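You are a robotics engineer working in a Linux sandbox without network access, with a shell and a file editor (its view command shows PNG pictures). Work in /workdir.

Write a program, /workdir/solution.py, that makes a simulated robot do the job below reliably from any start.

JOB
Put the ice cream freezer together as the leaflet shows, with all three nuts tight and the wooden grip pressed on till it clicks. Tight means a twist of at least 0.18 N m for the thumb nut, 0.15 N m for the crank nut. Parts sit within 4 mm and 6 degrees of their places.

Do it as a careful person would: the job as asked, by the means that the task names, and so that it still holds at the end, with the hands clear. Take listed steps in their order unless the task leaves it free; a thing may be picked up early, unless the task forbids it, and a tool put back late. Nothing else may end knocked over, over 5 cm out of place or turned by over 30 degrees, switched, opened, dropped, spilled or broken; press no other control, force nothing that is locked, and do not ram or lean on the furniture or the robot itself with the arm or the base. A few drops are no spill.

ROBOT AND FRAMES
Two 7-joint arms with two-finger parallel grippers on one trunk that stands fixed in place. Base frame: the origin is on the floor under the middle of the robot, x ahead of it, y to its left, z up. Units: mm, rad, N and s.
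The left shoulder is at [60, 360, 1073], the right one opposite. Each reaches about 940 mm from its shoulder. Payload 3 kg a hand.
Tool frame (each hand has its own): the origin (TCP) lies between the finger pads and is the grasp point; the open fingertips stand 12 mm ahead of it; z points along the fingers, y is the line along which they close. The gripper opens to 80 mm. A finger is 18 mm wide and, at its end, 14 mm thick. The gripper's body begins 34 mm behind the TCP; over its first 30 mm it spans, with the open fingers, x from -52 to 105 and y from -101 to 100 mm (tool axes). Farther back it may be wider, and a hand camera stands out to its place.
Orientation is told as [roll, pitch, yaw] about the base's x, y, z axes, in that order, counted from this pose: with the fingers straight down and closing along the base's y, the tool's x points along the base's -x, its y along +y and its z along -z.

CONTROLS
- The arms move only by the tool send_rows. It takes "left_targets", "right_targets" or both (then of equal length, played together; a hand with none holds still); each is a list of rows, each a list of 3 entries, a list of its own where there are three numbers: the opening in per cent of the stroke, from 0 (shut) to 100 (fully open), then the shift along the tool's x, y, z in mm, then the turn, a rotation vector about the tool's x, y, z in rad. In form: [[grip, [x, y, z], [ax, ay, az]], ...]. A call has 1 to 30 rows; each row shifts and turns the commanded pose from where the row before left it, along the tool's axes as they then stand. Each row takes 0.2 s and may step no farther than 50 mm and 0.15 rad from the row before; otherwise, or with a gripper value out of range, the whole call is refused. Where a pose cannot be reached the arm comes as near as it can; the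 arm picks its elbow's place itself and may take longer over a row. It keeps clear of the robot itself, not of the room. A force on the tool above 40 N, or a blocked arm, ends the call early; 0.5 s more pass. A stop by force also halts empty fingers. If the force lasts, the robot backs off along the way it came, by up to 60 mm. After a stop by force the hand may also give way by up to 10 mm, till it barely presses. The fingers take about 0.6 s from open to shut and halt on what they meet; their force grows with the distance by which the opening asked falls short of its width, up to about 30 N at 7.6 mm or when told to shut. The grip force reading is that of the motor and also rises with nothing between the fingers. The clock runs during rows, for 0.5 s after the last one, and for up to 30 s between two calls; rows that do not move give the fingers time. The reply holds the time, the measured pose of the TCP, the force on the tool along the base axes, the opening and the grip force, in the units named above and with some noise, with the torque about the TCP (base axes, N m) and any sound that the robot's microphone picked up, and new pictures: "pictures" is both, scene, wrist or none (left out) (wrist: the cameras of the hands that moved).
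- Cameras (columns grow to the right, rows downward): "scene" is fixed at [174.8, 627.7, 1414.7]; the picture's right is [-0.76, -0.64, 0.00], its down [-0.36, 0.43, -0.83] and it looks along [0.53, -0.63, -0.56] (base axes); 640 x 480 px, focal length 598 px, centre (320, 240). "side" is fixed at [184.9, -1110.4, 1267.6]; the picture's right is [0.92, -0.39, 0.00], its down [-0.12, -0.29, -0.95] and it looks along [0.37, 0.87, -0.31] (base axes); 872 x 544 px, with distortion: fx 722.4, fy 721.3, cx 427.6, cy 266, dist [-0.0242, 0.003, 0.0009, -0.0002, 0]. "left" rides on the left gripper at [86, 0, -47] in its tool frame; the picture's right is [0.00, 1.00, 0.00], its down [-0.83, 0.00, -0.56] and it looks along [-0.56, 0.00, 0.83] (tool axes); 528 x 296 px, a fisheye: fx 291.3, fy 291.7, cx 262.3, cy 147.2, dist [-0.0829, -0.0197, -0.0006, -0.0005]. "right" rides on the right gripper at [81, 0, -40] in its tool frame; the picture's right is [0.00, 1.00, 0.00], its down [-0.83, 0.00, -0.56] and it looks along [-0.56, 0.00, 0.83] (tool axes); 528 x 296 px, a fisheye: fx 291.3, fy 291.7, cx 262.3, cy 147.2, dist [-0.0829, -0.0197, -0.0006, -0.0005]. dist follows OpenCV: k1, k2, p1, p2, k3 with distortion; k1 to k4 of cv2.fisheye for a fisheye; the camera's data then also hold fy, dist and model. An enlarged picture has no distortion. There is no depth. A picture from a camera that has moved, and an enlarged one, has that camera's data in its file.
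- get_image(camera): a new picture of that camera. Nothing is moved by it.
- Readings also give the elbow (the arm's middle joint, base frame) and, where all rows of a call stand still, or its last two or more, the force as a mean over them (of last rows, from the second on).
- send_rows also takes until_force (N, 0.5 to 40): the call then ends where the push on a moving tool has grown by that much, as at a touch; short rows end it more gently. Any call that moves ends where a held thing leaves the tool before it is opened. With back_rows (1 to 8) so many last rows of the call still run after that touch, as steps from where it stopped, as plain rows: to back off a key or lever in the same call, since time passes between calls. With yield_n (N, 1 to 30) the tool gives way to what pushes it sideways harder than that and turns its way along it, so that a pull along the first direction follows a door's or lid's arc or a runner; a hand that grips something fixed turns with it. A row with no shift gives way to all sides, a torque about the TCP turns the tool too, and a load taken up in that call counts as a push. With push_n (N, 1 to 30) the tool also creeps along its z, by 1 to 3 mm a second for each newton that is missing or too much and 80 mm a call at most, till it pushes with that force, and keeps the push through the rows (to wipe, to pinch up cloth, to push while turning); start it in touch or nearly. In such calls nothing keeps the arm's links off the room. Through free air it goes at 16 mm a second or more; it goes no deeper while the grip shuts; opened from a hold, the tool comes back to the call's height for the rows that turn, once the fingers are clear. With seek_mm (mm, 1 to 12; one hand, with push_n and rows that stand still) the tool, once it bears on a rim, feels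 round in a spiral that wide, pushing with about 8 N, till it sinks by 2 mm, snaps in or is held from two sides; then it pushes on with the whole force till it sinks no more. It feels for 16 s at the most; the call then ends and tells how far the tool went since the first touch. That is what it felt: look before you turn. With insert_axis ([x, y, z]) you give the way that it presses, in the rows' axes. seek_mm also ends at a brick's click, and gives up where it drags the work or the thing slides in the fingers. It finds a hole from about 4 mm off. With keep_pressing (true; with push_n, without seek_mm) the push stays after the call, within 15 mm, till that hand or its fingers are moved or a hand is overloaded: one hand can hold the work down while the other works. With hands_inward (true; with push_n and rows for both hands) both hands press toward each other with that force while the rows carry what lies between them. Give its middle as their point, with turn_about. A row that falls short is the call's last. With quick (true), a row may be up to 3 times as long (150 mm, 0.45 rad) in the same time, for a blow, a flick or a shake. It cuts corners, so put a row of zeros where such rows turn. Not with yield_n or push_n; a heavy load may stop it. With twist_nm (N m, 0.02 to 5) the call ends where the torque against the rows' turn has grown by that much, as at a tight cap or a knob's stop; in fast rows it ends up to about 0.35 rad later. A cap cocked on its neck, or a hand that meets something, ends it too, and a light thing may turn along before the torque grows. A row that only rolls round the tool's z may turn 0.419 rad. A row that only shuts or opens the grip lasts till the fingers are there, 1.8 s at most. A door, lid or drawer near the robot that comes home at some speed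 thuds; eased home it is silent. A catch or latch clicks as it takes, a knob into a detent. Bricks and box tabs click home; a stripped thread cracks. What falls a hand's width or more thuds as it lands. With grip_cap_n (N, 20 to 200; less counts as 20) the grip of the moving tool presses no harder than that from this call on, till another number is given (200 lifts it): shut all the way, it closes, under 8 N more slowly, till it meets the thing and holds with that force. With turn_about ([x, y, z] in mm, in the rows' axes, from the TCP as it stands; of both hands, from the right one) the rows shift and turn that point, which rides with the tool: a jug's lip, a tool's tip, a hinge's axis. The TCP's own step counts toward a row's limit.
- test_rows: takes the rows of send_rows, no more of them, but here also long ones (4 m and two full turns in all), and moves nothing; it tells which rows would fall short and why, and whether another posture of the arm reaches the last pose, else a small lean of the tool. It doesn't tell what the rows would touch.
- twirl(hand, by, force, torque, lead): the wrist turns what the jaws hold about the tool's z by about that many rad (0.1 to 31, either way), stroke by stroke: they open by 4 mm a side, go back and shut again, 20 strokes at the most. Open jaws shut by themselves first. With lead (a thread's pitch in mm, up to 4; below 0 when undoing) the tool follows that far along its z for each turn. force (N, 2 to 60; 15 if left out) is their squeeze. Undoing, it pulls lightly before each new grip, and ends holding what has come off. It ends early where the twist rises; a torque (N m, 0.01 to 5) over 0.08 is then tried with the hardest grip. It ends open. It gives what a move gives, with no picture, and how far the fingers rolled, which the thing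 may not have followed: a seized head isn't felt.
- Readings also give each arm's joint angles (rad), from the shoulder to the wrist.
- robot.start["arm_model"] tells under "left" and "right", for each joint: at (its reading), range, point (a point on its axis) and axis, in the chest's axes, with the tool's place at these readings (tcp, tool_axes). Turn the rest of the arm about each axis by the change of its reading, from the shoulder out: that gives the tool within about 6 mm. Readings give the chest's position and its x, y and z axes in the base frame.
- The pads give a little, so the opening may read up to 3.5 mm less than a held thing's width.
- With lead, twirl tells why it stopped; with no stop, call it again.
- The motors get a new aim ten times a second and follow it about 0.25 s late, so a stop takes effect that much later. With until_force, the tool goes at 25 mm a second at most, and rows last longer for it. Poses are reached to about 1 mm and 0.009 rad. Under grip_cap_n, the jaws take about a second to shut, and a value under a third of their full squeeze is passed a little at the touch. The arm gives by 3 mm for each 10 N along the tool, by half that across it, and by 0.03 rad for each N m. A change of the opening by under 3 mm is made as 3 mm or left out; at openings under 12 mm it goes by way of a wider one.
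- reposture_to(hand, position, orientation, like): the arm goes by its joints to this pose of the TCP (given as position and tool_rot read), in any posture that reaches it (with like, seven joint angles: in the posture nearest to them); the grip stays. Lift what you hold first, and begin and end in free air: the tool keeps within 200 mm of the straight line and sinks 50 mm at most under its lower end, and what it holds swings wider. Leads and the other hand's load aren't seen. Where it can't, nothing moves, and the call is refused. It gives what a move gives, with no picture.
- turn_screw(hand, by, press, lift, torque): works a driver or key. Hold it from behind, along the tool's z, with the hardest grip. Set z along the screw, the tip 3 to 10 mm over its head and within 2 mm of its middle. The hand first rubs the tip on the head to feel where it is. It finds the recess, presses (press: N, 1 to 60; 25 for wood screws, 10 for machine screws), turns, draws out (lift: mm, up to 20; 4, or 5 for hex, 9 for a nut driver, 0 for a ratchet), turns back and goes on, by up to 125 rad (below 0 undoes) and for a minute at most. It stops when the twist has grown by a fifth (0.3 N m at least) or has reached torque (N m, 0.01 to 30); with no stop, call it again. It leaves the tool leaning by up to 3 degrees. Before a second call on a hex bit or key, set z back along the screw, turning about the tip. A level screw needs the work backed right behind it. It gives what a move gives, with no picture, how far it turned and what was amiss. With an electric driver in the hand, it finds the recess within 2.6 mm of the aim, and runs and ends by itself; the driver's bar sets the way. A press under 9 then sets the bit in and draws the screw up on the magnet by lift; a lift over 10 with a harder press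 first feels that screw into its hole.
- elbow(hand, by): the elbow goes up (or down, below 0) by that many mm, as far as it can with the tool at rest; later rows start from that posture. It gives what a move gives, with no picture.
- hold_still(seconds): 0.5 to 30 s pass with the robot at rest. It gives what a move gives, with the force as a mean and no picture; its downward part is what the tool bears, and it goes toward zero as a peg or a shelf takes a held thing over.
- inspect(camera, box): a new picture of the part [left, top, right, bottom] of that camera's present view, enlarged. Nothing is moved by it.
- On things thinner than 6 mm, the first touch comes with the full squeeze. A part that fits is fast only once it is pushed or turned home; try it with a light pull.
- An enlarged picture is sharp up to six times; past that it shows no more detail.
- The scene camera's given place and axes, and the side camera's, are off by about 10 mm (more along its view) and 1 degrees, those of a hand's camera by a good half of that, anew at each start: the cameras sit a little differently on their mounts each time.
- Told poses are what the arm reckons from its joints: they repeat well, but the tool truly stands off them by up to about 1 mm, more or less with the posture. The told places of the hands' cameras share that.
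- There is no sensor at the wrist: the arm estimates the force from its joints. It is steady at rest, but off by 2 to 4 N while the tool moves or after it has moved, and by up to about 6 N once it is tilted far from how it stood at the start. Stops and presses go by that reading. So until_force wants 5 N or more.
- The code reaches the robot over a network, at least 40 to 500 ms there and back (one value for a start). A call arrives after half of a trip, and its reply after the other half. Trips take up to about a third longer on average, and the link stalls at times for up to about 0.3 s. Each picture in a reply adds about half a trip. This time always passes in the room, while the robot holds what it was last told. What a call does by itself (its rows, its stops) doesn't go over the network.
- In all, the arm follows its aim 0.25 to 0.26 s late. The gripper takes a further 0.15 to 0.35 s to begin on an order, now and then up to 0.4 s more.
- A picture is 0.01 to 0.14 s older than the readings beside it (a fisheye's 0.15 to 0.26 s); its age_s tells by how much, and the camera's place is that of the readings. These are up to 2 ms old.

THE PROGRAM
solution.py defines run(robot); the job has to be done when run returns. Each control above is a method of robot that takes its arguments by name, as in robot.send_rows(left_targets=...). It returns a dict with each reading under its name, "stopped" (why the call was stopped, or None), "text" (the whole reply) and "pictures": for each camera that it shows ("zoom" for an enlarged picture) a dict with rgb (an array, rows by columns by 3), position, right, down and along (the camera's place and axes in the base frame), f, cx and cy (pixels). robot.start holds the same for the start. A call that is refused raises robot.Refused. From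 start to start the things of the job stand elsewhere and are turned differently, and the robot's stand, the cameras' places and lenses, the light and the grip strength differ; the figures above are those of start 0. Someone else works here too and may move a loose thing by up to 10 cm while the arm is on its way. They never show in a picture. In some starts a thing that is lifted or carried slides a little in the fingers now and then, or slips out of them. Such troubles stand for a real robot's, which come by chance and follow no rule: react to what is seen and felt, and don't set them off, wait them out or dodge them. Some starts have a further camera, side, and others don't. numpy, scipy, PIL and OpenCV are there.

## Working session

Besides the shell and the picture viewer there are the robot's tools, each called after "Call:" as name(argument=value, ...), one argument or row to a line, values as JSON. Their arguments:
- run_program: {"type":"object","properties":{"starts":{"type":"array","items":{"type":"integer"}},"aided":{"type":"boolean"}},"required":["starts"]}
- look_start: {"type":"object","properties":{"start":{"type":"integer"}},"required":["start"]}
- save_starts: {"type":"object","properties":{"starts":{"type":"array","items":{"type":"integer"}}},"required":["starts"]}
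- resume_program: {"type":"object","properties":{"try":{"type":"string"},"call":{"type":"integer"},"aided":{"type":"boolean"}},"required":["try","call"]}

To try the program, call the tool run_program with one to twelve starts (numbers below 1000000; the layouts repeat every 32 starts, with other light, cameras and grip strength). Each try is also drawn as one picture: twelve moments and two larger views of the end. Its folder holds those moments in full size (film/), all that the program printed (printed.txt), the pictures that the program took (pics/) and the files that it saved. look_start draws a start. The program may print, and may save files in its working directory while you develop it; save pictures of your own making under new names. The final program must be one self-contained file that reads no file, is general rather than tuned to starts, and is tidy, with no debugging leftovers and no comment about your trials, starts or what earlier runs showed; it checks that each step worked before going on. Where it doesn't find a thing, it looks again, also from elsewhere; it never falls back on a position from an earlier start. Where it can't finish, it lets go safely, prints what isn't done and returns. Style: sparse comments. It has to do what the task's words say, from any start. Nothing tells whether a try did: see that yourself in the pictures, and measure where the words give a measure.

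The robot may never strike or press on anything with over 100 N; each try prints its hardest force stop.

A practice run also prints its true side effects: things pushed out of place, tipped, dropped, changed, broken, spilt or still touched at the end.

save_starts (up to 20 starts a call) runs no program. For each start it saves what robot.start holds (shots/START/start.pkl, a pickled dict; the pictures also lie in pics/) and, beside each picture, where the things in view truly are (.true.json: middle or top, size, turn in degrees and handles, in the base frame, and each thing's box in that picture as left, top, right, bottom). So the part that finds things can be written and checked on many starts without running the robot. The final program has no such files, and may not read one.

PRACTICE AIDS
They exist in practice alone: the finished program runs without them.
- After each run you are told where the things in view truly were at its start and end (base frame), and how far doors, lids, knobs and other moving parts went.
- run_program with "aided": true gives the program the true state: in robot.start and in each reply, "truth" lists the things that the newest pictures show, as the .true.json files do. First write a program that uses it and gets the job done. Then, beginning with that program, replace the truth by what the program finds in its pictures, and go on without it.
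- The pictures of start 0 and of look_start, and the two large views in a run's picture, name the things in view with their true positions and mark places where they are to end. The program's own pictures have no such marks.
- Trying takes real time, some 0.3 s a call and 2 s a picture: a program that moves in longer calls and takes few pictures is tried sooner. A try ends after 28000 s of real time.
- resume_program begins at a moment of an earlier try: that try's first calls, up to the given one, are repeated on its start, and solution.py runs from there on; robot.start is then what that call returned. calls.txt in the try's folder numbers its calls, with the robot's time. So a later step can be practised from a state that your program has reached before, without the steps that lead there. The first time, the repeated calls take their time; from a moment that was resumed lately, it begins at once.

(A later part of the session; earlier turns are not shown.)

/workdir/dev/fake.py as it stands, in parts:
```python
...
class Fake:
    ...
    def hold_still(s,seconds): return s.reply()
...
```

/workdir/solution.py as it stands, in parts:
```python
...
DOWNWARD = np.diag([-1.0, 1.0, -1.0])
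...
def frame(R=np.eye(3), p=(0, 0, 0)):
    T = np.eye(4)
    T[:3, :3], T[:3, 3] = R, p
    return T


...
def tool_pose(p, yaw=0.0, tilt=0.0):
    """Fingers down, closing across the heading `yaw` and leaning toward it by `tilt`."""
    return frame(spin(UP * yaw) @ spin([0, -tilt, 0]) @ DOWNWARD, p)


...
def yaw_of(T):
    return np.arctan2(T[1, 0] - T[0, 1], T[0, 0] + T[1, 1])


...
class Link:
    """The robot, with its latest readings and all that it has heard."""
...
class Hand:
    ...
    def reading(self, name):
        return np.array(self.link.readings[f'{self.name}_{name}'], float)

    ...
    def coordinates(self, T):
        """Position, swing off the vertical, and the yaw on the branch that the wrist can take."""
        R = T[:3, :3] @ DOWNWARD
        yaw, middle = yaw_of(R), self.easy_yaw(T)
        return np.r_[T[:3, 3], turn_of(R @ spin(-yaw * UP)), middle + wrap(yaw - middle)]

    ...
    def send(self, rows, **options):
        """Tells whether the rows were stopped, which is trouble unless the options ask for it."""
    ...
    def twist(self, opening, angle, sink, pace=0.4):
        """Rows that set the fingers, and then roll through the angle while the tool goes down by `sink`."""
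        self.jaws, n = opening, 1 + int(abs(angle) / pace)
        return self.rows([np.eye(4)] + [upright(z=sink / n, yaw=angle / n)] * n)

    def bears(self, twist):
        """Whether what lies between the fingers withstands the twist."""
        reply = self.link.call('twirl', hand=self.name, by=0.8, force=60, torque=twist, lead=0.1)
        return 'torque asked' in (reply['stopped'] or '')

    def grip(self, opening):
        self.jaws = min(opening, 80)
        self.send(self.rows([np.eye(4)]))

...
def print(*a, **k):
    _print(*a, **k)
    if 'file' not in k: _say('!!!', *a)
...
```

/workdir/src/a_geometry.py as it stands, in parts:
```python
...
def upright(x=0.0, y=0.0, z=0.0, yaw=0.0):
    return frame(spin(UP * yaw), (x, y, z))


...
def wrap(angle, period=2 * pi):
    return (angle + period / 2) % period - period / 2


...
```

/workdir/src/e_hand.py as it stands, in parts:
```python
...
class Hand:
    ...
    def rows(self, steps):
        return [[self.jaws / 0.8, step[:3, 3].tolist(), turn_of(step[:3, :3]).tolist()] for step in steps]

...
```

```bash
cd /workdir/runs; for r in 01[0-3]_start0 01[5-9]_start0 02[0-2]_start0 02[678]_start4 03[123]_start43 03[45]_start14; do echo "== $r $(wc -l < $r/printed.txt)"; grep -i -E -m4 "moment|torque|twist|nut" $r/printed.txt | cut -c1-160; done; cat ../dev/tw.py | head -30
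```

```text
== 010_start0 12
  TRUE thumb nut [697.0, -102.0, 892.0] -135.0 0 [884.0, 900.0]
  TRUE thumb nut [697.0, -101.0, 890.0] 79.0 0 [882.0, 898.0]
  TRUE thumb nut [658.0, -113.0, 890.0] 59.0 0 [882.0, 898.0]
== 011_start0 53
  TRUE thumb nut [697.0, -101.0, 896.0] -22.0 0 [888.0, 904.0]
  TRUE thumb nut [697.0, -101.0, 894.0] -121.0 0 [886.0, 902.0]
  TRUE thumb nut [696.0, -101.0, 893.0] 140.0 0 [885.0, 901.0]
  TRUE thumb nut [696.0, -101.0, 892.0] 42.0 0 [884.0, 900.0]
== 012_start0 26
r 263.9 [696.7, -101.5, 898.8] [0.0, -0.002, 1.339] F [-0.2, 0.5, -2.3] M [-0.03, -0.1, -0.08] o 24.6 30.2 stopped in row 5 (right hand): the torque grew by the
  TRUE thumb nut [697.0, -101.0, 890.0] 62.0 0 [882.0, 898.0]
  TRUE thumb nut [696.0, -101.0, 890.0] 61.0 0 [882.0, 898.0]
== 013_start0 45
  TRUE thumb nut [697.0, -101.0, 890.0] 118.0 0 [882.0, 898.0]
  TRUE thumb nut [697.0, -101.0, 890.0] 106.0 0 [882.0, 898.0]
  TRUE thumb nut [697.0, -101.0, 890.0] 94.0 0 [882.0, 898.0]
  TRUE thumb nut [697.0, -101.0, 890.0] 83.0 0 [882.0, 898.0]
== 015_start0 25
  TRUE crank nut [610.0, -341.0, 748.0] 4.0 0 [740.0, 756.0]
== 016_start0 26
  TRUE crank nut [698.0, 3.0, 944.0] 4.0 0 [936.0, 952.0]
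  TRUE crank nut [698.0, 2.0, 944.0] -111.0 0 [936.0, 952.0]
  TRUE crank nut [699.0, 2.0, 944.0] 134.0 0 [936.0, 952.0]
  TRUE crank nut [698.0, 2.0, 944.0] 19.0 0 [936.0, 952.0]
== 017_start0 28
  TRUE crank nut [698.0, 2.0, 944.0] 4.0 0 [936.0, 952.0]
  TRUE crank nut [698.0, 3.0, 944.0] -64.0 0 [936.0, 952.0]
  TRUE crank nut [698.0, 3.0, 944.0] -132.0 0 [936.0, 952.0]
  TRUE crank nut [699.0, 3.0, 944.0] 160.0 1 [936.0, 952.0]
== 018_start0 33
  TRUE crank nut [699.0, 2.0, 938.0] 145.0 0 [930.0, 946.0]
== 019_start0 51
== 020_start0 38
== 021_start0 35
left_moment: [0.27, -0.13, 0.11]
right_moment: [0.0, -0.23, -0.07]
== 022_start0 15
== 026_start4 28
back yaw 2.351 Mz 0.0 F [-2.5, -1.4, -0.9] o 34.2 0.1  nut [708.0, -58.0, 891.0] yaw -41.0
end yaw 1.541 Mz 0.06 F [1.3, -0.9, 2.5] o 25.2 21.7  nut [708.0, -58.0, 891.0] yaw -86.0 [0.06, 0.04, -0.03, -0.04, 0.0, 0.0, -0.11, 0.06, -0.02, 0.06]
end yaw 1.545 Mz -0.02 F [-0.2, 0.3, -0.4] o 24.9 22.2  nut [708.0, -57.0, 890.0] yaw -133.0 [0.12, 0.11, -0.03, 0.05, 0.03, 0.06, -0.03, 0.03, 0.09, -0.02]
end yaw 1.546 Mz 0.07 F [-0.6, -0.2, 0.4] o 25.2 22.4  nut [708.0, -58.0, 890.0] yaw -179.0 [-0.08, -0.01, -0.07, 0.03, -0.02, -0.06, 0.05, 0.03, 0.03, 0.07]
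== 027_start4 26
nut [709.0, -57.0, 890.0] yaw 135.0
f2 t653 yaw 1.550 Mz -0.01 o 39.2 0.1  ['fingers rolled: 0.803', 'strokes: 1'] nut [708.0, -57.0, 890.0] yaw 90.0
f2 t662 yaw 1.550 Mz 0.04 o 38.9 0.0  ['fingers rolled: 0.803', 'strokes: 1'] nut [708.0, -57.0, 890.0] yaw 44.0
f2 t670 yaw 1.553 Mz -0.08 o 40.3 0.1  ['fingers rolled: 0.803', 'strokes: 1'] nut [708.0, -57.0, 890.0] yaw 22.0
== 028_start4 28
free tq0.05 t636 1.75 - ['rolled: 0.593', ' 1'] nut [708.0, -57.0, 891.0] yaw -75.0
free tq0.09 t644 1.75 - ['rolled: 0.593', ' 1'] nut [708.0, -57.0, 891.0] yaw -109.0
free tq0.09 t652 1.75 - ['rolled: 0.593', ' 1'] nut [708.0, -57.0, 890.0] yaw -144.0
free tq0.12 t660 1.74 - ['rolled: 0.593', ' 1'] nut [708.0, -58.0, 890.0] yaw -178.0
== 031_start43 15
== 032_start43 23
== 033_start43 12
== 034_start14 
== 035_start14 16
import sys,re
for f in sys.argv[1:]:
    print('##',f); out=[]
    on=False
    for l in open(f+'/log.txt'):
        if '=====' in l:
            if out: print('   ',' '.join(out)); out=[]
            on='tighten' in l
            if on: print(l.strip()[:60])
        if not on: continue
        m=re.search(r'twist (\S+) o (\S+)',l)
        if m: out.append(m[1])
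        elif '!!!' in l or 'STOP' in l or 'HEARD' in l:
            if out: print('   ',' '.join(out)); out=[]
            print('  ',l.strip()[:150])
    if out: print('   ',' '.join(out))bash: 034_start14/printed.txt: No such file or directory
grep: 034_start14/printed.txt: No such file or directory
```

```bash
cd /workdir/runs; for r in 013_start0 026_start4 027_start4 028_start4 018_start0 017_start0; do echo "== $r"; cut -c1-150 $r/printed.txt; done
```

```text
== 013_start0
r 236.3 [696.5, -100.7, 899.4] [0.004, 0.0, 2.55] F [-0.4, -0.8, -0.5] M [0.02, -0.13, -0.17] o 33.6 0.0  []
  TRUE thumb nut [697.0, -101.0, 890.0] 118.0 0 [882.0, 898.0]
r 256.4 [696.4, -100.8, 899.3] [0.002, 0.0, 2.552] F [-1.3, 0.7, -1.4] M [-0.02, -0.23, -0.22] o 25.2 30.1  []
r 257.4 [696.5, -100.7, 899.2] [0.002, 0.0, 2.351] F [-0.4, -0.7, -2.5] M [0.11, -0.16, -0.21] o 25.2 30.3  []
  TRUE thumb nut [697.0, -101.0, 890.0] 106.0 0 [882.0, 898.0]
r 258.6 [696.6, -100.6, 899.2] [0.001, 0.0, 2.147] F [-0.5, -0.6, -2.8] M [0.05, -0.23, -0.02] o 25.2 30.4  []
  TRUE thumb nut [697.0, -101.0, 890.0] 94.0 0 [882.0, 898.0]
r 259.7 [696.7, -100.5, 899.2] [0.002, 0.0, 1.951] F [-0.3, -0.3, -1.7] M [-0.05, -0.14, 0.01] o 25.2 30.3  []
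  TRUE thumb nut [697.0, -101.0, 890.0] 83.0 0 [882.0, 898.0]
r 260.8 [696.8, -100.4, 899.2] [0.001, 0.0, 1.75] F [-1.0, -0.1, -1.5] M [0.04, -0.18, 0.09] o 25.2 29.9  []
  TRUE thumb nut [697.0, -101.0, 890.0] 72.0 0 [882.0, 898.0]
r 262.0 [696.5, -101.6, 899.2] [0.002, -0.002, 1.548] F [-1.7, -3.4, -0.8] M [0.13, -0.13, -0.02] o 25.2 30.2  []
  TRUE thumb nut [696.0, -101.0, 890.0] 65.0 0 [882.0, 898.0]
r 263.1 [696.6, -100.8, 899.0] [0.002, -0.003, 1.356] F [-1.2, 0.7, -0.1] M [-0.03, -0.2, -0.01] o 24.6 30.2  []
  TRUE thumb nut [696.0, -101.0, 890.0] 62.0 0 [882.0, 898.0]
r 264.2 [696.6, -100.9, 899.0] [0.002, -0.003, 1.155] F [-1.5, 0.4, -1.6] M [-0.13, -0.28, 0.09] o 24.6 29.6  []
  TRUE thumb nut [696.0, -101.0, 890.0] 52.0 0 [882.0, 898.0]
r 265.5 [696.6, -100.9, 899.0] [0.002, -0.004, 1.152] F [-1.6, -0.2, -1.6] M [-0.11, -0.27, -0.02] o 24.6 30.3  []
r 267.0 [696.6, -100.9, 899.0] [0.002, -0.004, 1.152] F [-1.3, 0.2, -1.7] M [-0.13, -0.25, -0.1] o 33.6 0.1  []
r 269.4 [696.9, -102.3, 899.5] [0.0, 0.003, 2.347] F [-1.2, -0.4, -1.1] M [0.01, -0.14, -0.18] o 33.6 0.0  []
tw 0.15
r 270.4 [696.1, -101.0, 899.2] [-0.002, 0.003, 2.346] F [-0.8, -0.2, -1.1] M [0.0, -0.09, -0.16] o 24.9 29.8  []
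r 272.3 [696.3, -101.2, 899.2] [0.0, 0.004, 2.236] F [-1.2, -0.7, -1.8] M [0.06, -0.1, -0.29] o 24.6 30.1 stopped in row 5 (right hand): the torque gr
  TRUE thumb nut [696.0, -101.0, 890.0] 52.0 0 [882.0, 898.0]
r 273.9 [696.3, -101.2, 899.2] [0.0, 0.004, 2.237] F [-1.0, -0.7, -1.9] M [0.03, -0.08, -0.18] o 33.6 0.0  []
tw 0.25
r 275.1 [696.3, -101.2, 899.2] [0.0, 0.002, 2.237] F [-1.1, -0.6, -1.8] M [0.03, -0.11, -0.15] o 24.6 29.8  []
r 276.1 [696.5, -101.4, 899.2] [0.0, 0.004, 2.213] F [0.6, 0.2, -1.8] M [0.03, 0.06, -0.35] o 24.6 29.8 stopped in row 3 (right hand): the torque grew
  TRUE thumb nut [696.0, -101.0, 890.0] 51.0 0 [882.0, 898.0]
r 277.4 [696.5, -101.3, 899.3] [0.0, 0.004, 2.222] F [0.4, 0.0, -1.5] M [0.01, 0.07, -0.08] o 33.6 0.1  []
tw 0.35
r 278.6 [696.5, -101.3, 899.3] [0.0, 0.004, 2.222] F [0.6, 0.3, -1.5] M [0.0, 0.08, -0.08] o 24.6 29.9  []
r 279.9 [696.5, -101.4, 899.3] [0.0, 0.004, 2.163] F [-0.9, 0.8, -1.8] M [-0.09, -0.01, -0.05] o 24.6 29.9 stopped in row 3 (right hand): the torque g
  TRUE thumb nut [696.0, -101.0, 890.0] 49.0 0 [882.0, 898.0]
r 281.5 [696.6, -101.5, 899.3] [0.0, 0.004, 2.163] F [-0.7, 0.5, -1.7] M [-0.1, 0.0, -0.01] o 33.6 0.1  []
tw 0.5
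r 282.7 [696.6, -101.5, 899.3] [0.0, 0.004, 2.163] F [-0.4, 0.4, -1.6] M [-0.07, 0.01, -0.01] o 24.6 29.7  []
r 286.1 [696.2, -101.5, 899.5] [0.002, 0.002, 1.874] F [-1.9, -0.9, -1.7] M [0.01, -0.12, 0.12] o 25.2 29.9  []
  TRUE thumb nut [696.0, -101.0, 890.0] 48.0 0 [882.0, 898.0]
r 287.3 [696.2, -101.4, 899.5] [0.002, 0.002, 1.866] F [-1.6, -0.5, -1.9] M [0.01, -0.13, -0.07] o 33.3 0.1  []
r 288.1 [696.0, -101.6, 899.2] [-0.005, -0.002, 1.85] F [-0.4, -0.3, -2.1] M [-0.02, -0.01, -0.06] o 33.3 0.2  []
r 294.8 [696.2, -101.3, 899.5] [-0.002, -0.003, 1.346] F [-0.7, 0.1, -2.3] M [0.02, -0.09, -0.09] o 39.6 0.2  ['fingers rolled: 0.506', 'strokes: 1']
  TRUE thumb nut [696.0, -101.0, 890.0] 48.0 0 [882.0, 898.0]
r 300.7 [696.5, -101.6, 899.5] [0.0, -0.004, 0.85] F [-1.1, -0.9, -1.9] M [-0.05, -0.16, 0.02] o 39.6 0.0  ['fingers rolled: 0.506', 'strokes: 1']
  TRUE thumb nut [697.0, -101.0, 890.0] 48.0 0 [882.0, 898.0]
== 026_start4
back yaw 2.351 Mz 0.0 F [-2.5, -1.4, -0.9] o 34.2 0.1  nut [708.0, -58.0, 891.0] yaw -41.0
shut0 yaw 2.343 Mz 0.02 F [0.6, -2.0, -0.1] o 25.2 22.4  
end yaw 1.541 Mz 0.06 F [1.3, -0.9, 2.5] o 25.2 21.7  nut [708.0, -58.0, 891.0] yaw -86.0 [0.06, 0.04, -0.03, -0.04, 0.0, 0.0, -0.11, 0.06, -0.02, 0.0
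open yaw 1.541 Mz 0.06 F [0.8, -0.6, 2.6] o 33.3 0.1  
shut1 yaw 2.347 Mz -0.02 F [0.3, 2.1, 1.3] o 24.9 21.8  
end yaw 1.545 Mz -0.02 F [-0.2, 0.3, -0.4] o 24.9 22.2  nut [708.0, -57.0, 890.0] yaw -133.0 [0.12, 0.11, -0.03, 0.05, 0.03, 0.06, -0.03, 0.03, 0.09, 
open yaw 1.545 Mz 0.0 F [0.0, -0.7, 0.4] o 33.9 0.2  
shut2 yaw 2.342 Mz 0.0 F [-1.6, -1.2, 1.1] o 25.2 22.0  
end yaw 1.546 Mz 0.07 F [-0.6, -0.2, 0.4] o 25.2 22.4  nut [708.0, -58.0, 890.0] yaw -179.0 [-0.08, -0.01, -0.07, 0.03, -0.02, -0.06, 0.05, 0.03, 0.03
open yaw 1.546 Mz 0.05 F [-0.6, -0.3, 0.2] o 33.3 0.1  
shut3 yaw 2.349 Mz -0.06 F [-0.1, -1.6, -0.2] o 24.9 21.6  
end yaw 1.548 Mz -0.12 F [1.3, 1.1, 2.2] o 24.9 22.4  nut [709.0, -57.0, 890.0] yaw 135.0 [-0.13, -0.07, 0.1, 0.02, -0.11, -0.02, 0.04, -0.01, -0.05, 
open yaw 1.548 Mz -0.11 F [1.3, 0.9, 2.1] o 33.9 0.1  
shut4 yaw 2.348 Mz -0.05 F [-1.2, 0.2, 0.2] o 25.2 22.0  
end yaw 1.551 Mz -0.06 F [0.4, 0.6, 0.4] o 25.2 21.8  nut [708.0, -58.0, 890.0] yaw 89.0 [-0.02, -0.02, 0.0, -0.04, 0.0, 0.02, 0.04, -0.04, -0.09, -0.
open yaw 1.551 Mz -0.07 F [-0.5, 0.2, 0.5] o 33.3 0.0  
shut5 yaw 2.351 Mz -0.14 F [1.1, 1.0, 0.2] o 24.9 21.5  
end yaw 1.556 Mz -0.04 F [1.2, 1.7, -0.4] o 24.9 22.2  nut [708.0, -58.0, 890.0] yaw 43.0 [-0.03, -0.08, -0.06, -0.16, -0.11, 0.02, 0.01, 0.02, -0.02,
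open yaw 1.551 Mz -0.09 F [-0.7, -1.4, 0.8] o 33.9 0.1  
shut6 yaw 2.347 Mz 0.03 F [-1.4, -0.1, 0.7] o 25.2 21.4  
end yaw 1.559 Mz 0.17 F [-3.1, -3.5, 2.3] o 24.9 21.7  nut [708.0, -58.0, 890.0] yaw 20.0 [0.11, 0.17, 0.02, 0.04, 0.02, 0.06, 0.16, 0.15, 0.19, 0.17]
open yaw 1.551 Mz 0.12 F [-0.4, -0.2, -0.5] o 33.9 0.0  
shut7 yaw 2.353 Mz 0.08 F [1.7, 0.8, 0.9] o 25.2 22.3  
end yaw 1.555 Mz 0.16 F [-0.3, -0.9, 0.0] o 24.9 21.7  nut [708.0, -58.0, 890.0] yaw 15.0 [-0.03, 0.12, 0.19, 0.28, 0.13, 0.06, 0.12, 0.01, -0.04, 0.1
open yaw 1.553 Mz -0.06 F [-0.2, -1.1, -0.1] o 33.9 0.1  
shut8 yaw 2.349 Mz 0.02 F [0.8, 0.6, -0.1] o 25.2 21.9  
end yaw 1.550 Mz 0.04 F [0.1, 0.2, -0.3] o 24.9 21.8  nut [708.0, -58.0, 890.0] yaw 12.0 [-0.02, 0.03, 0.11, 0.04, 0.11, 0.16, 0.11, 0.15, -0.06, 0.04
open yaw 1.550 Mz 0.0 F [-0.6, 0.1, 0.2] o 33.9 0.1  
== 027_start4
nut [709.0, -57.0, 890.0] yaw 135.0
f2 t653 yaw 1.550 Mz -0.01 o 39.2 0.1  ['fingers rolled: 0.803', 'strokes: 1'] nut [708.0, -57.0, 890.0] yaw 90.0
f2 t662 yaw 1.550 Mz 0.04 o 38.9 0.0  ['fingers rolled: 0.803', 'strokes: 1'] nut [708.0, -57.0, 890.0] yaw 44.0
f2 t670 yaw 1.553 Mz -0.08 o 40.3 0.1  ['fingers rolled: 0.803', 'strokes: 1'] nut [708.0, -57.0, 890.0] yaw 22.0
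f2 t692 yaw 1.723 Mz 0.06 o 38.9 0.0  ['fingers rolled: 0.803', 'strokes: 3'] nut [707.0, -58.0, 890.0] yaw 19.0
f4 t720 yaw 2.121 Mz 0.01 o 39.8 0.1  ['fingers rolled: 0.803', 'strokes: 4'] nut [707.0, -58.0, 890.0] yaw 17.0
f4 t742 yaw 1.890 Mz -0.16 o 39.2 0.0  ['fingers rolled: 0.803', 'strokes: 3'] nut [707.0, -59.0, 890.0] yaw 16.0
f8 t764 yaw 1.586 Mz -0.07 o 39.8 0.0  ['fingers rolled: 0.803', 'strokes: 3'] nut [707.0, -59.0, 890.0] yaw 15.0
f8 t786 yaw 1.682 Mz 0.05 o 39.8 0.1  ['fingers rolled: 0.803', 'strokes: 3'] nut [707.0, -59.0, 890.0] yaw 14.0
f12 t808 yaw 1.592 Mz 0.0 o 39.5 0.0  ['fingers rolled: 0.803', 'strokes: 3'] nut [707.0, -59.0, 890.0] yaw 14.0
f12 t831 yaw 1.591 Mz -0.02 o 39.5 0.0  ['fingers rolled: 0.803', 'strokes: 3'] nut [707.0, -60.0, 890.0] yaw 14.0
f16 t853 yaw 1.996 Mz -0.14 o 39.5 0.1  ['fingers rolled: 0.803', 'strokes: 3'] nut [707.0, -60.0, 890.0] yaw 14.0
f16 t875 yaw 1.585 Mz 0.04 o 39.5 0.0  ['fingers rolled: 0.803', 'strokes: 3'] nut [706.0, -61.0, 890.0] yaw 13.0
f22 t890 yaw 1.913 Mz -0.05 o 38.9 0.0 it turns too hard, or the strokes slip, at about 0.28 N m ['fingers rolled: 0.454', 'strokes: 2', 'stopped: it 
f22 t905 yaw 2.014 Mz 0.06 o 39.5 0.1 it turns too hard, or the strokes slip, at about 0.27 N m ['fingers rolled: 0.367', 'strokes: 2', 'stopped: it t
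f30 t920 yaw 2.340 Mz -0.07 o 38.9 0.0 it turns too hard, or the strokes slip, at about 0.21 N m ['fingers rolled: 0.017', 'strokes: 2', 'stopped: it 
f30 t935 yaw 2.013 Mz 0.05 o 39.5 0.1 it turns too hard, or the strokes slip, at about 0.29 N m ['fingers rolled: 0.367', 'strokes: 2', 'stopped: it t
tq0.15 t950 yaw 2.006 Mz 0.05 o 39.5 0.0 the twist at the wrist rose to the torque asked for ['fingers rolled: 0.244', 'strokes: 2', 'stopped: the twi
tq0.2 t964 yaw 1.997 Mz 0.05 o 39.5 0.0 the twist at the wrist rose to the torque asked for ['fingers rolled: 0.332', 'strokes: 2', 'stopped: the twis
tq0.3 t974 yaw 1.550 Mz -0.05 o 39.5 0.1  ['fingers rolled: 0.803', 'strokes: 1'] nut [706.0, -62.0, 890.0] yaw 12.0
fast t978 yaw 1.544 Mz -0.14 o 24.4 22.4  [] nut [706.0, -63.0, 890.0] yaw 12.0
fast t983 yaw 1.550 Mz -0.02 o 24.4 21.8  [] nut [706.0, -63.0, 890.0] yaw 12.0
fast t988 yaw 1.550 Mz -0.02 o 24.4 22.3  [] nut [706.0, -63.0, 890.0] yaw 12.0
fast t992 yaw 1.548 Mz 0.17 o 24.6 22.2  [] nut [706.0, -63.0, 890.0] yaw 12.0
fast t997 yaw 1.552 Mz -0.09 o 24.4 22.2  [] nut [706.0, -63.0, 890.0] yaw 12.0
fast t1002 yaw 1.548 Mz -0.08 o 24.6 21.7  [] nut [706.0, -63.0, 890.0] yaw 12.0
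== 028_start4
free tq0.05 t636 1.75 - ['rolled: 0.593', ' 1'] nut [708.0, -57.0, 891.0] yaw -75.0
free tq0.09 t644 1.75 - ['rolled: 0.593', ' 1'] nut [708.0, -57.0, 891.0] yaw -109.0
free tq0.09 t652 1.75 - ['rolled: 0.593', ' 1'] nut [708.0, -57.0, 890.0] yaw -144.0
free tq0.12 t660 1.74 - ['rolled: 0.593', ' 1'] nut [708.0, -58.0, 890.0] yaw -178.0
free tw0.1 t665 2.27 stopped in row 3 (right hand): the torque grew by the amount asked; the com [] nut [708.0, -58.0, 890.0] yaw 177.0
free tw0.15 t672 1.71 - [] nut [708.0, -58.0, 890.0] yaw 140.0
free tw0.15 t678 1.71 - [] nut [708.0, -58.0, 890.0] yaw 104.0
free tw0.2 t684 1.71 - [] nut [708.0, -58.0, 890.0] yaw 68.0
long t694 0.86 - [] nut [707.0, -58.0, 890.0] yaw 16.0
long t701 0.85 - [] nut [707.0, -58.0, 890.0] yaw 4.0
long t708 0.85 - [] nut [707.0, -58.0, 890.0] yaw 0.0
long t715 0.85 - [] nut [707.0, -58.0, 890.0] yaw -1.0
long t723 0.85 - [] nut [707.0, -58.0, 890.0] yaw -2.0
long t730 0.85 - [] nut [707.0, -58.0, 890.0] yaw -2.0
tq0.18 t748 2.31 ROSE ['rolled: 0.017', ' 2'] nut [708.0, -58.0, 890.0] yaw -2.0
tq0.2 t763 2.31 ROSE ['rolled: 0.017', ' 2'] nut [708.0, -58.0, 890.0] yaw -2.0
tq0.22 t778 2.30 ROSE ['rolled: 0.017', ' 2'] nut [708.0, -58.0, 890.0] yaw -2.0
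tq0.24 t796 1.54 - ['rolled: 0.803', ' 2'] nut [707.0, -59.0, 890.0] yaw -2.0
tq0.26 t812 2.27 ROSE ['rolled: 0.017', ' 2'] nut [707.0, -59.0, 890.0] yaw -2.0
tq0.28 t830 1.50 - ['rolled: 0.803', ' 2'] nut [707.0, -59.0, 890.0] yaw -2.0
tw0.15 t836 2.32 stopped in row 2 (right hand): the torque grew by the amount asked; the com [] nut [707.0, -59.0, 890.0] yaw -2.0
tw0.2 t841 2.31 stopped in row 3 (right hand): the torque grew by the amount asked; the com [] nut [707.0, -59.0, 890.0] yaw -2.0
tw0.2 t845 2.27 stopped in row 3 (right hand): the torque grew by the amount asked; the com [] nut [707.0, -59.0, 890.0] yaw -2.0
tw0.25 t850 2.16 stopped in row 3 (right hand): the torque grew by the amount asked; the com [] nut [707.0, -60.0, 890.0] yaw -3.0
tw0.25 t855 2.29 stopped in row 3 (right hand): the torque grew by the amount asked; the com [] nut [706.0, -60.0, 890.0] yaw -3.0
tw0.3 t860 2.26 stopped in row 3 (right hand): the torque grew by the amount asked; the com [] nut [706.0, -60.0, 890.0] yaw -3.0
tw0.3 t865 2.26 stopped in row 3 (right hand): the torque grew by the amount asked; the com [] nut [706.0, -60.0, 890.0] yaw -3.0
tw0.35 t872 1.65 stopped in row 10 (right hand): the torque grew by the amount asked; the co [] nut [706.0, -60.0, 890.0] yaw -3.0
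== 018_start0
l 332.8 [699.0, 2.7, 951.4] [0.0, 0.002, -2.342] F [-0.2, -0.7, 2.4] M [0.15, 0.11, 0.08] o 39.0 0.0  []
0 False 2.33 0.12 0.1 [-1.2, 0.6, -2.0] [-1.0, 0.5, -2.0] 1.0 [935.0, 951.0] 177.0 7 [699.0, 1.0, 820.0] []
1 False 2.34 0.08 0.05 [-1.2, 1.3, -1.9] [-1.1, 1.2, -2.0] []
2 False 2.34 0.08 0.05 [-0.4, 2.2, -0.7] [-0.2, 2.1, -0.8] []
3 False 2.34 0.15 0.11 [-0.2, 2.7, -1.1] [-0.2, 2.3, -1.0] []
4 False 2.34 0.09 0.07 [0.1, 2.6, -1.6] [0.1, 2.2, -1.4] []
5 False 2.34 0.15 0.12 [-0.7, 1.9, -1.5] [-0.4, 1.7, -1.6] -95.0 [934.0, 950.0] 177.0 7 [699.0, 1.0, 820.0] []
6 False 2.34 0.01 0.0 [-0.8, 2.2, -1.9] [-0.7, 2.0, -1.9] []
7 False 2.34 0.03 -0.01 [-0.2, 2.0, -2.0] [-0.1, 1.8, -1.9] []
8 False 2.34 0.06 0.04 [-0.5, 0.1, -1.0] [-0.3, -0.1, -1.2] []
9 False 2.34 0.09 0.1 [-0.3, 0.9, -1.9] [-0.2, 1.0, -1.9] []
10 False 2.34 0.11 0.11 [0.2, 1.1, -1.7] [0.3, 0.8, -1.7] 169.0 [933.0, 949.0] 178.0 7 [699.0, 1.0, 820.0] []
11 False 2.34 0.16 0.15 [-0.2, 1.2, -1.8] [0.2, 0.8, -1.7] []
12 False 2.34 0.07 0.06 [1.2, 1.2, -1.6] [1.5, 1.0, -1.4] []
13 False 2.33 -0.01 -0.02 [1.2, 1.1, -1.6] [1.5, 0.8, -1.5] []
14 False 2.34 0.04 0.02 [1.1, 0.7, -1.7] [1.2, 0.4, -1.7] []
15 False 2.34 0.11 0.13 [1.3, 0.5, -1.7] [1.2, 0.3, -1.7] 73.0 [931.0, 948.0] 177.0 5 [699.0, 1.0, 820.0] []
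16 False 2.34 0.07 0.07 [0.3, 0.4, -1.6] [0.4, 0.2, -1.6] -18.0 [931.0, 947.0] 178.0 4 [699.0, 1.0, 820.0] []
17 False 2.34 0.15 0.16 [-0.3, 0.1, -2.0] [-0.4, 0.1, -2.0] -109.0 [931.0, 947.0] 177.0 3 [699.0, 1.0, 820.0] []
18 False 2.34 0.01 0.04 [-0.2, 0.0, -1.9] [-0.4, -0.1, -2.0] 160.0 [931.0, 947.0] 177.0 2 [699.0, 1.0, 820.0] []
19 False 2.34 0.15 0.08 [-0.5, 0.1, -2.6] [-0.6, 0.2, -2.6] 68.0 [930.0, 947.0] 178.0 1 [699.0, 1.0, 820.0] []
20 False 2.34 0.06 0.07 [-1.0, 0.7, -2.2] [-0.7, 0.3, -2.1] -23.0 [930.0, 946.0] 178.0 0 [699.0, 1.0, 820.0] []
21 False 2.34 0.3 0.12 [-0.5, 2.8, -2.8] [-0.5, 0.5, -2.7] -114.0 [930.0, 946.0] 178.0 0 [699.0, 1.0, 820.0] []
22 True 2.81 0.09 0.14 [-1.1, -0.1, -2.5] [-1.2, 0.2, -2.1] -178.0 [930.0, 946.0] 180.0 0 [699.0, 1.0, 820.0] []
23 True -2.77 -0.13 0.13 [-0.8, -1.9, -2.5] [-0.3, 1.5, -2.1] 155.0 [930.0, 946.0] 178.0 0 [699.0, 1.0, 820.0] []
24 True -2.93 -0.11 0.14 [0.0, -2.7, -3.1] [-0.4, 0.8, -2.1] 145.0 [930.0, 946.0] 176.0 0 [699.0, 1.0, 820.0] []
25 True -2.74 -0.07 0.16 [-0.1, -3.1, -3.4] [0.2, 1.0, -2.6] 139.0 [930.0, 946.0] 173.0 0 [698.0, 1.0, 820.0] []
26 True -2.79 -0.17 0.11 [-0.1, -5.4, -2.3] [-0.2, -0.1, -2.5] 145.0 [930.0, 946.0] 170.0 0 [698.0, 1.0, 820.0] []
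l 465.4 [697.8, 0.8, 1027.5] [0.01, 0.008, -2.784] F [0.3, -0.8, 3.4] M [0.2, 0.17, 0.14] o 39.0 0.0  []
r 466.1 [585.5, 9.1, 946.4] [-0.003, -0.855, 0.219] F [-0.3, 0.0, -1.8] M [0.09, -0.3, -0.21] o 30.0 0.1  []
  TRUE crank nut [699.0, 2.0, 938.0] 145.0 0 [930.0, 946.0]
  TRUE crank arm [660.0, 8.0, 937.0] 170.0 0 [918.0, 956.0]
  TRUE dasher [699.0, 1.0, 854.0] -106.0 0 [763.0, 945.0]
== 017_start0
r 295.1 [698.0, 1.9, 952.6] [-0.002, -0.002, 0.501] F [-1.5, -1.1, -2.1] M [0.01, -0.31, -0.05] o 39.9 0.0  []
r 296.1 [698.2, 2.1, 1032.1] [0.0, 0.0, 0.501] F [-0.5, -0.4, -0.9] M [-0.05, -0.22, -0.03] o 39.9 0.0  []
r 299.1 [566.8, -8.5, 967.3] [-0.005, -0.853, 0.203] F [-0.8, 0.5, -1.6] M [-0.07, -0.19, -0.29] o 30.0 0.1  []
r 300.8 [589.4, -3.8, 948.3] [0.005, -0.85, 0.196] F [-0.3, -0.1, -2.3] M [-0.05, -0.44, -0.28] o 30.0 0.1  []
r 304.2 [617.7, 1.9, 920.0] [-0.009, -0.854, 0.204] F [-0.2, 0.3, -1.1] M [-0.07, -0.25, -0.19] o 30.0 0.1  []
[1.471, 0.728, -0.955, 2.21, -0.258, -0.295, 0.96]
  TRUE crank nut [698.0, 2.0, 944.0] 4.0 0 [936.0, 952.0]
  TRUE crank arm [658.0, 2.0, 933.0] -180.0 7 [908.0, 958.0]
l 307.2 [649.7, 199.7, 1049.5] [0.0, -0.003, -1.501] F [-1.1, -1.1, -0.4] M [0.2, 0.06, 0.04] o 37.8 0.1  []
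l 309.4 [699.0, 3.1, 1029.4] [-0.007, -0.001, -2.541] F [-0.9, -1.4, 1.6] M [0.22, -0.03, 0.03] o 37.8 0.0  []
l 311.1 [698.5, 2.4, 990.2] [0.002, -0.002, -2.539] F [0.1, -2.1, 3.5] M [0.35, 0.07, 0.0] o 37.8 0.1  []
l 314.4 [698.7, 2.2, 952.7] [0.002, 0.009, -2.539] F [-0.8, -3.0, 2.2] M [0.38, 0.13, 0.09] o 37.8 0.0  []
l 316.3 [698.6, 2.1, 952.4] [-0.003, 0.005, 2.534] F [-1.0, -1.7, 0.6] M [0.0, 0.12, 0.13] o 29.1 30.2  []
l 318.1 [699.0, 3.0, 952.6] [0.0, 0.009, -2.54] F [0.9, -3.4, 2.3] M [0.32, 0.18, 0.02] o 38.1 0.0  []
  TRUE crank nut [698.0, 3.0, 944.0] -64.0 0 [936.0, 952.0]
  TRUE crank arm [657.0, 4.0, 933.0] 179.0 7 [908.0, 958.0]
l 320.3 [698.5, 2.2, 951.9] [-0.003, 0.007, 2.538] F [-0.4, -1.5, 0.6] M [0.03, 0.11, 0.02] o 28.8 30.1  []
l 322.2 [698.9, 2.3, 952.5] [0.002, 0.003, -2.541] F [0.1, -1.1, -0.6] M [0.04, 0.07, 0.03] o 39.0 0.1  []
  TRUE crank nut [698.0, 3.0, 944.0] -132.0 0 [936.0, 952.0]
  TRUE crank arm [658.0, 4.0, 933.0] 179.0 7 [908.0, 958.0]
l 325.0 [698.4, 2.2, 952.0] [-0.004, 0.0, 2.539] F [0.6, -2.6, 0.4] M [0.18, 0.18, 0.08] o 28.5 29.9  []
l 327.6 [699.0, 2.2, 951.6] [0.002, 0.009, -2.547] F [-0.2, -2.3, 0.8] M [0.32, 0.02, 0.08] o 38.7 0.0  []
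  TRUE crank nut [699.0, 3.0, 944.0] 160.0 1 [936.0, 952.0]
  TRUE crank arm [658.0, 4.0, 933.0] 178.0 7 [908.0, 959.0]
l 329.6 [698.8, 2.1, 951.6] [-0.005, 0.002, 2.538] F [-0.5, -1.8, 1.4] M [0.12, -0.08, 0.06] o 29.1 29.8  []
l 331.6 [699.2, 2.4, 951.9] [0.0, 0.002, -2.533] F [-0.4, -3.0, 2.0] M [0.34, -0.03, 0.09] o 39.0 0.0  []
  TRUE crank nut [699.0, 3.0, 943.0] 92.0 0 [935.0, 952.0]
  TRUE crank arm [658.0, 4.0, 933.0] 178.0 7 [908.0, 958.0]
```

```bash
cd /workdir/runs; grep -n -A12 "def true\|def tru\|TRUE" 018_start0/solution.py | head -50; grep -n -B2 -A8 "nut \[" 028_start4/solution.py | head; tail -45 028_start4/solution.py; python3 - <<'E'
import json,glob
f=sorted(glob.glob('/workdir/shots/2/pics/*left.true.json'))[0]
print(open(f).read()[:900])
E
```

```text
49:def truth(robot,show=()):
50-    T={}
51-    for c in('scene','side'):
52-        for t in robot.get_image(camera=c)['truth']: T[t['name']]=t
53:    for n in show: print('  TRUE',n,*[T[n][k] for k in('centre','yaw','tilt','foot_top_z')] if n in T else [None])
54-    return T
55-Z=[0,0,0]
56-def run(robot):
57-    L=H(robot,'left');R=H(robot,'right');c=A([698.8,2.4,0]);L.g=o=48;R.g=38
58-    L.go(c+[0,0,951.7],pose(-np.pi+.8));hit=0
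59-    for k in range(28):
60-        d=robot.send_rows(left_targets=[[0,Z,Z]]+[[0,Z,[0,0,.4]]]*4,twist_nm=.35);L.up(d);m=d['left_moment'][2];f=d['right_contact_force']
61-        e=robot.send_rows(left_targets=[[o,Z,Z]]);L.up(e)
62-        T=truth(robot) if k>15 or k%5==0 else None
63-        print(k,bool(d['stopped']),round(d['left_tool_rot'][2],2),m,e['left_moment'][2],f,e['right_contact_force'],*([T['crank nut']['yaw'],T['crank nut']['foot_top_z'],T['crank arm']['yaw'],T['crank arm']['tilt'],T['freezer tub']['centre']] if T else []),[l for l in d['text'].split('\n') if 'sound' in l or 'heard' in l])
64-        hit+=bool(d['stopped'])
65-        if hit>=5: break
import numpy as np
Z=[0,0,0]
def nut(robot):
    for t in robot.get_image(camera='right')['truth']:
        if 'thumb nut' in t['name'] and t['centre'][2]>760: return f"nut {t['centre']} yaw {t['yaw']}"
def show(tag,d): print(tag,'t%.0f'%d['clock'],'yaw %.3f'%d['right_tool_rot'][2],'Mz',d['right_moment'][2],'o',d['right_opening'],d['right_grip_force'],(d['stopped'] or '')[:80],[l[:300] for l in d['text'].split('\n') if l.strip() and not l.startswith(('left','right','chest','clock','stopped in','stops so'))],end=' ')
o=42
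def back(robot,to=2.35):
    d=robot.send_rows(right_targets=[[o,Z,Z]]); a=d['right_tool_rot'][2]-to; n=int(abs(a)/.4)+1
    return robot.send_rows(right_targets=[[o,Z,[0,0,a/n]]]*n)
def show(tag,d): print(tag,'t%.0f'%d['clock'],'%.2f'%d['right_tool_rot'][2],(d['stopped'] or '-')[:75].replace('the twist at the wrist rose to the torque asked for','ROSE'),[l[8:] for l in d['text'].split('\n') if l.startswith(('fingers','strokes'))],end=' ')
def run(robot):
    back(robot)
    for tq in (0.05,0.09,0.09,0.12):
        d=robot.twirl(hand='right',by=0.6,force=60,torque=tq,lead=1); show(f'free tq{tq}',d); print(nut(robot)); back(robot)
    for tw in (0.1,0.15,0.15,0.2):
        robot.send_rows(right_targets=[[0,Z,Z]])
        d=robot.send_rows(right_targets=[[0,Z,[0,0,.08]]]*8,twist_nm=tw); show(f'free tw{tw}',d); print(nut(robot)); back(robot)
    back(robot,3.05)
    for k in range(6):
        d=robot.send_rows(right_targets=[[0,Z,Z]]+[[0,Z,[0,0,.2]]]*11); show('long',d); print(nut(robot)); back(robot,3.05)
    back(robot)
    for tq in (0.18,0.2,0.22,0.24,0.26,0.28):
        d=robot.twirl(hand='right',by=0.8,force=60,torque=tq,lead=0.1); show(f'tq{tq}',d); print(nut(robot)); back(robot)
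    for tw in (0.15,0.2,0.2,0.25,0.25,0.3,0.3,0.35):
        robot.send_rows(right_targets=[[0,Z,Z]])
        d=robot.send_rows(right_targets=[[0,Z,[0,0,.08]]]*10,twist_nm=tw); show(f'tw{tw}',d); print(nut(robot)); back(robot)
{"time_s": 0.0, "things": [{"name": "freezer tub", "centre": [768.0, 4.0, 820.0], "size": [234.0, 168.0, 161.0], "yaw": -84.0, "tilt": 0, "foot_top_z": [740.0, 901.0], "box": [69, 139, 192, 257]}, {"name": "cream can", "centre": [807.0, 243.0, 799.0], "size": [82.0, 82.0, 118.0], "yaw": -95.0, "tilt": 0, "foot_top_z": [740.0, 858.0], "handles": [[767.0, 246.0, 850.0]], "box": [241, 172, 293, 249]}, {"name": "dasher", "centre": [641.0, 251.0, 831.0], "size": [72.0, 72.0, 182.0], "yaw": -97.0, "tilt": 0, "foot_top_z": [740.0, 922.0], "handles": [[641.0, 251.0, 870.0]], "box": [246, 90, 301, 188]}, {"name": "can lid", "centre": [727.0, 412.0, 754.0], "size": [90.0, 90.0, 28.0], "yaw": -69.0, "tilt": 0, "foot_top_z": [740.0, 768.0], "handles": [[727.0, 412.0, 760.0]], "box": [334, 132, 381, 177]}, {"name": "bridge", "centre": [850.0, -297.0, 761.0], "size": [232.0, 30.0, 42.0], "yaw": -108.0
```

```bash
cd /workdir/dev; cat > xb.py <<'E'
"""xb.py FILE : build src + experiment file as solution.py"""
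import glob,sys
s=''.join(open(f).read() for f in sorted(glob.glob('/workdir/src/[a-y]_*.py')))
s+='''
np.set_printoptions(precision=2, suppress=True, linewidth=200)
def hands(robot):
    for n in ('left','right'):
        robot.start.setdefault('pictures',{})[n]=robot.get_image(camera=n)['pictures'][n]
    for k,v in robot.hold_still(seconds=0.5).items():
        if k!='pictures': robot.start[k]=v
    link=Link(robot); L,R=Hand(link,'left'),Hand(link,'right')
    return link,L,R
def truth(robot,tag,names,cam='left'):
    T=robot.get_image(camera=cam)['truth']
    print(tag,*[f"| {t['name'][:9]} {t['centre']} y{t['yaw']} t{t['tilt']} {t['foot_top_z']}" for t in T if t['name'] in names and t['centre'][2]>800])
'''
s+=open(sys.argv[1]).read()
compile(s,'s','exec');open('/workdir/solution.py','w').write(s)
E
cat > x1.py <<'E'
def run(robot):
    link,hand,fork=hands(robot)
    N=('crank nut','crank arm','dasher')
    def show(tag):
        truth(robot,f"{tag} yaw{np.degrees(yaw_of(hand.T@frame(DOWNWARD))):.0f} M{hand.reading('moment')[2]:.2f} F{hand.reading('contact_force')} g{hand.reading('grip_force'):.0f} fork{fork.reading('contact_force')} o{fork.reading('opening')}",N)
    T=tool_pose((670.66,50.25,951.56),np.radians(-78.7)); opening=38; sweep=1.6; hand.jaws=38; fork.jaws=29
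    def rewind():
        *_, height, _, _, _, angle = hand.coordinates(hand.T) - hand.coordinates(T)
        return hand.twist(opening, angle, height)
    def stroke(pace): return hand.twist(0, sweep, sweep / (2 * pi), pace)
    show('start')
    print(hand.bears(0.16)); show('twirl')
    fork.grip(0); show('clamp')
    for k in range(3):
        hand.send(rewind()); show('rewound')
        hand.send(stroke(0.12)); show('stroke')
    hand.grip(opening); show('open')
    fork.grip(29); show('unclamp')
    for k in range(2):
        hand.send(rewind()+stroke(0.12)); show('stroke')
E
python3 xb.py x1.py
```

```text
(no output)
```

Call:
resume_program(
  try="037_start66",
  call=643,
  aided=true,
)

```text
start 66: the program ran to its end; ended at 1555 s after 28 calls; force stops 0; side effects: ic crank is still touched; ic lock is still touched; picture: runs/038_start66/film.png
truly, at the start (base frame, mm): freezer tub middle [768.0, 4.0, 820.0], turned -84.0 degrees; cream can middle [807.0, 243.0, 799.0], turned -95.0 degrees; dasher middle [641.0, 251.0, 831.0], turned -97.0 degrees; can lid middle [727.0, 412.0, 754.0], turned -69.0 degrees; bridge middle [850.0, -297.0, 761.0], turned -108.0 degrees; crank arm middle [690.0, -200.0, 759.0], turned -76.0 degrees; thumb nut middle [619.0, -65.0, 748.0], turned -11.0 degrees; thumb nut middle [616.0, -121.0, 748.0], turned -29.0 degrees; crank nut middle [629.0, -194.0, 748.0], turned 3.0 degrees; wooden grip middle [615.0, -296.0, 762.0], turned 6.0 degrees
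truly, at the end (base frame, mm): freezer tub middle [672.0, 47.0, 820.0], turned -66.0 degrees; cream can middle [673.0, 47.0, 819.0], turned -97.0 degrees; dasher middle [673.0, 47.0, 855.0], turned -141.0 degrees; can lid middle [673.0, 46.0, 884.0], turned -93.0 degrees; bridge middle [672.0, 47.0, 896.0], turned -66.0 degrees; crank arm middle [645.0, 17.0, 937.0], turned -132.0 degrees; thumb nut middle [630.0, 140.0, 890.0], turned -20.0 degrees; thumb nut middle [713.0, -46.0, 890.0], turned -61.0 degrees; crank nut middle [671.0, 47.0, 938.0], turned 119.0 degrees; wooden grip middle [615.0, -296.0, 762.0], turned 6.0 degrees
y-125.0 t0 [918.0, 956.0] | crank nut [671.0, 50.0, 938.0] y-125.0 t0 [930.0, 946.0]
rewound yaw-79 M-0.18 F[ 0.8 -0.3 -0.8] g0 fork[ 0.4  0.6 -0.4] o22.9 | dasher [671.0, 50.0, 854.0] y-132.0 t0 [763.0, 945.0] | crank arm [648.0, 18.0, 937.0] y-125.0 t0 [918.0, 956.0] | crank nut [671.0, 50.0, 938.0] y-125.0 t0 [930.0, 946.0]
stroke yaw-170 M0.06 F[3.1 1.3 0.6] g42 fork[-2.2  0.  -0.3] o22.9 | dasher [671.0, 49.0, 854.0] y-133.0 t0 [763.0, 945.0] | crank arm [648.0, 17.0, 937.0] y-126.0 t0 [918.0, 956.0] | crank nut [671.0, 49.0, 938.0] y147.0 t0 [930.0, 946.0]
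rewound yaw-79 M-0.15 F[-0.8  1.8  0.2] g0 fork[-0.3  0.1 -0.2] o22.9 | dasher [671.0, 49.0, 854.0] y-132.0 t0 [763.0, 945.0] | crank arm [649.0, 18.0, 937.0] y-126.0 t0 [918.0, 956.0] | crank nut [671.0, 49.0, 938.0] y147.0 t0 [930.0, 946.0]
stroke yaw-170 M0.46 F[ 0.5  1.4 -0.1] g42 fork[-3.1  0.5 -0.1] o23.1 | dasher [671.0, 49.0, 854.0] y-134.0 t0 [763.0, 945.0] | crank arm [648.0, 18.0, 937.0] y-127.0 t0 [918.0, 956.0] | crank nut [672.0, 49.0, 938.0] y126.0 t0 [930.0, 946.0]
rewound yaw-79 M-0.14 F[ 1.7  1.7 -0.2] g0 fork[-2.6  0.5  0. ] o22.9 | dasher [671.0, 49.0, 854.0] y-133.0 t0 [763.0, 945.0] | crank arm [648.0, 18.0, 937.0] y-126.0 t0 [918.0, 956.0] | crank nut [672.0, 49.0, 938.0] y127.0 t0 [930.0, 946.0]
stroke yaw-170 M0.34 F[0.1 1.9 1. ] g42 fork[-2.4  1.8 -0.4] o22.9 | dasher [672.0, 49.0, 854.0] y-134.0 t0 [763.0, 945.0] | crank arm [648.0, 18.0, 937.0] y-127.0 t0 [918.0, 956.0] | crank nut [672.0, 49.0, 938.0] y126.0 t0 [930.0, 946.0]
open yaw-171 M-0.09 F[0.9 1.5 0. ] g0 fork[-1.2  0.7 -0.2] o22.9 | dasher [671.0, 49.0, 854.0] y-134.0 t0 [763.0, 945.0] | crank arm [648.0, 17.0, 937.0] y-126.0 t0 [918.0, 956.0] | crank nut [672.0, 49.0, 938.0] y126.0 t0 [930.0, 946.0]
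unclamp yaw-171 M-0.09 F[0.8 1.6 0.1] g0 fork[0.  0.3 0.1] o28.9 | dasher [671.0, 49.0, 854.0] y-134.0 t0 [763.0, 945.0] | crank arm [648.0, 17.0, 937.0] y-126.0 t0 [918.0, 956.0] | crank nut [671.0, 49.0, 938.0] y127.0 t0 [930.0, 946.0]
stroke yaw-169 M0.48 F[ 4.7 -3.2 -0.3] g42 fork[-4.9  5.3 -1.5] o29.8 | dasher [673.0, 47.0, 854.0] y-140.0 t1 [763.0, 946.0] | crank arm [646.0, 18.0, 937.0] y-132.0 t1 [917.0, 956.0] | crank nut [672.0, 47.0, 938.0] y120.0 t1 [930.0, 946.0]
stroke yaw-170 M0.58 F[ 5.5 -4.6 -0.5] g42 fork[-4.1  5.9  0.3] o29.8 | dasher [673.0, 47.0, 855.0] y-141.0 t1 [762.0, 947.0] | crank arm [645.0, 17.0, 937.0] y-132.0 t1 [917.0, 957.0] | crank nut [671.0, 47.0, 938.0] y119.0 t1 [930.0, 947.0]
```

```bash
cut -c1-270 /workdir/runs/038_start66/printed.txt | head -5
```

```text
start yaw-78 M-0.18 F[ 0.   1.4 -0.5] g0 fork[ 0.6  0.3 -0.5] o28.5 | dasher [670.0, 51.0, 854.0] y-130.0 t0 [763.0, 945.0] | crank arm [649.0, 18.0, 937.0] y-123.0 t0 [918.0, 956.0] | crank nut [670.0, 50.0, 938.0] y-115.0 t0 [930.0, 946.0]
True
twirl yaw-88 M-0.18 F[ 0.   1.  -0.3] g0 fork[ 0.5  0.6 -0.4] o28.5 | dasher [671.0, 50.0, 854.0] y-132.0 t0 [763.0, 945.0] | crank arm [648.0, 18.0, 937.0] y-126.0 t0 [918.0, 956.0] | crank nut [671.0, 50.0, 938.0] y-126.0 t0 [930.0, 946.0]
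clamp yaw-88 M-0.18 F[0.2 1.2 0. ] g0 fork[ 0.5  0.3 -0.4] o22.9 | dasher [671.0, 50.0, 854.0] y-132.0 t0 [763.0, 945.0] | crank arm [648.0, 18.0, 937.0] y-125.0 t0 [918.0, 956.0] | crank nut [671.0, 50.0, 938.0] y-125.0 t0 [930.0, 946.0]
rewound yaw-79 M-0.18 F[ 0.8 -0.3 -0.8] g0 fork[ 0.4  0.6 -0.4] o22.9 | dasher [671.0, 50.0, 854.0] y-132.0 t0 [763.0, 945.0] | crank arm [648.0, 18.0, 937.0] y-125.0 t0 [918.0, 956.0] | crank nut [671.0, 50.0, 938.0] y-125.0 t0 [930.0, 946.0]
```

```bash
cd /workdir/dev; cat > x1.py <<'E'
def run(robot):
    link,hand,fork=hands(robot)
    T=tool_pose((670.66,50.25,951.56),np.radians(-78.7)); opening=38; hand.jaws=38; fork.jaws=29
    f0=fork.reading('contact_force')
    def show(tag=''):
        t={t['name']:t for t in robot.get_image(camera='left')['truth']}
        n,c,d=t['crank nut'],t['crank arm'],t['dasher']; a=np.radians(c['yaw'])
        ft=(fork.reading('contact_force')-f0)@[np.sin(a),-np.cos(a),0]
        print(f"{tag}{np.degrees(yaw_of(hand.T@frame(DOWNWARD))):.0f}:n{wrap(n['yaw']-c['yaw'],360):.0f}/{wrap(n['yaw']-d['yaw'],360):.0f} M{hand.reading('moment')[2]+0.17:.2f} f{ft*0.08:.2f} o{hand.reading('opening')}",end=' | ')
    def to(off):
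        *_, height, _, _, _, angle = hand.coordinates(hand.T) - hand.coordinates(T)
        hand.send(hand.twist(opening, angle+off, height))
    def steps(n,a):
        hand.grip(0); show('shut ')
        for k in range(n):
            hand.send(hand.rows([upright(yaw=a)]+[np.eye(4)]*4)); show()
        print()
    to(1.6); steps(12,-0.13)
    to(0); steps(22,0.07)
    to(0); steps(22,0.07)
    to(0); steps(16,0.07)
    to(1.6); steps(22,-0.07)
E
python3 xb.py x1.py
```

```text
(no output)
```

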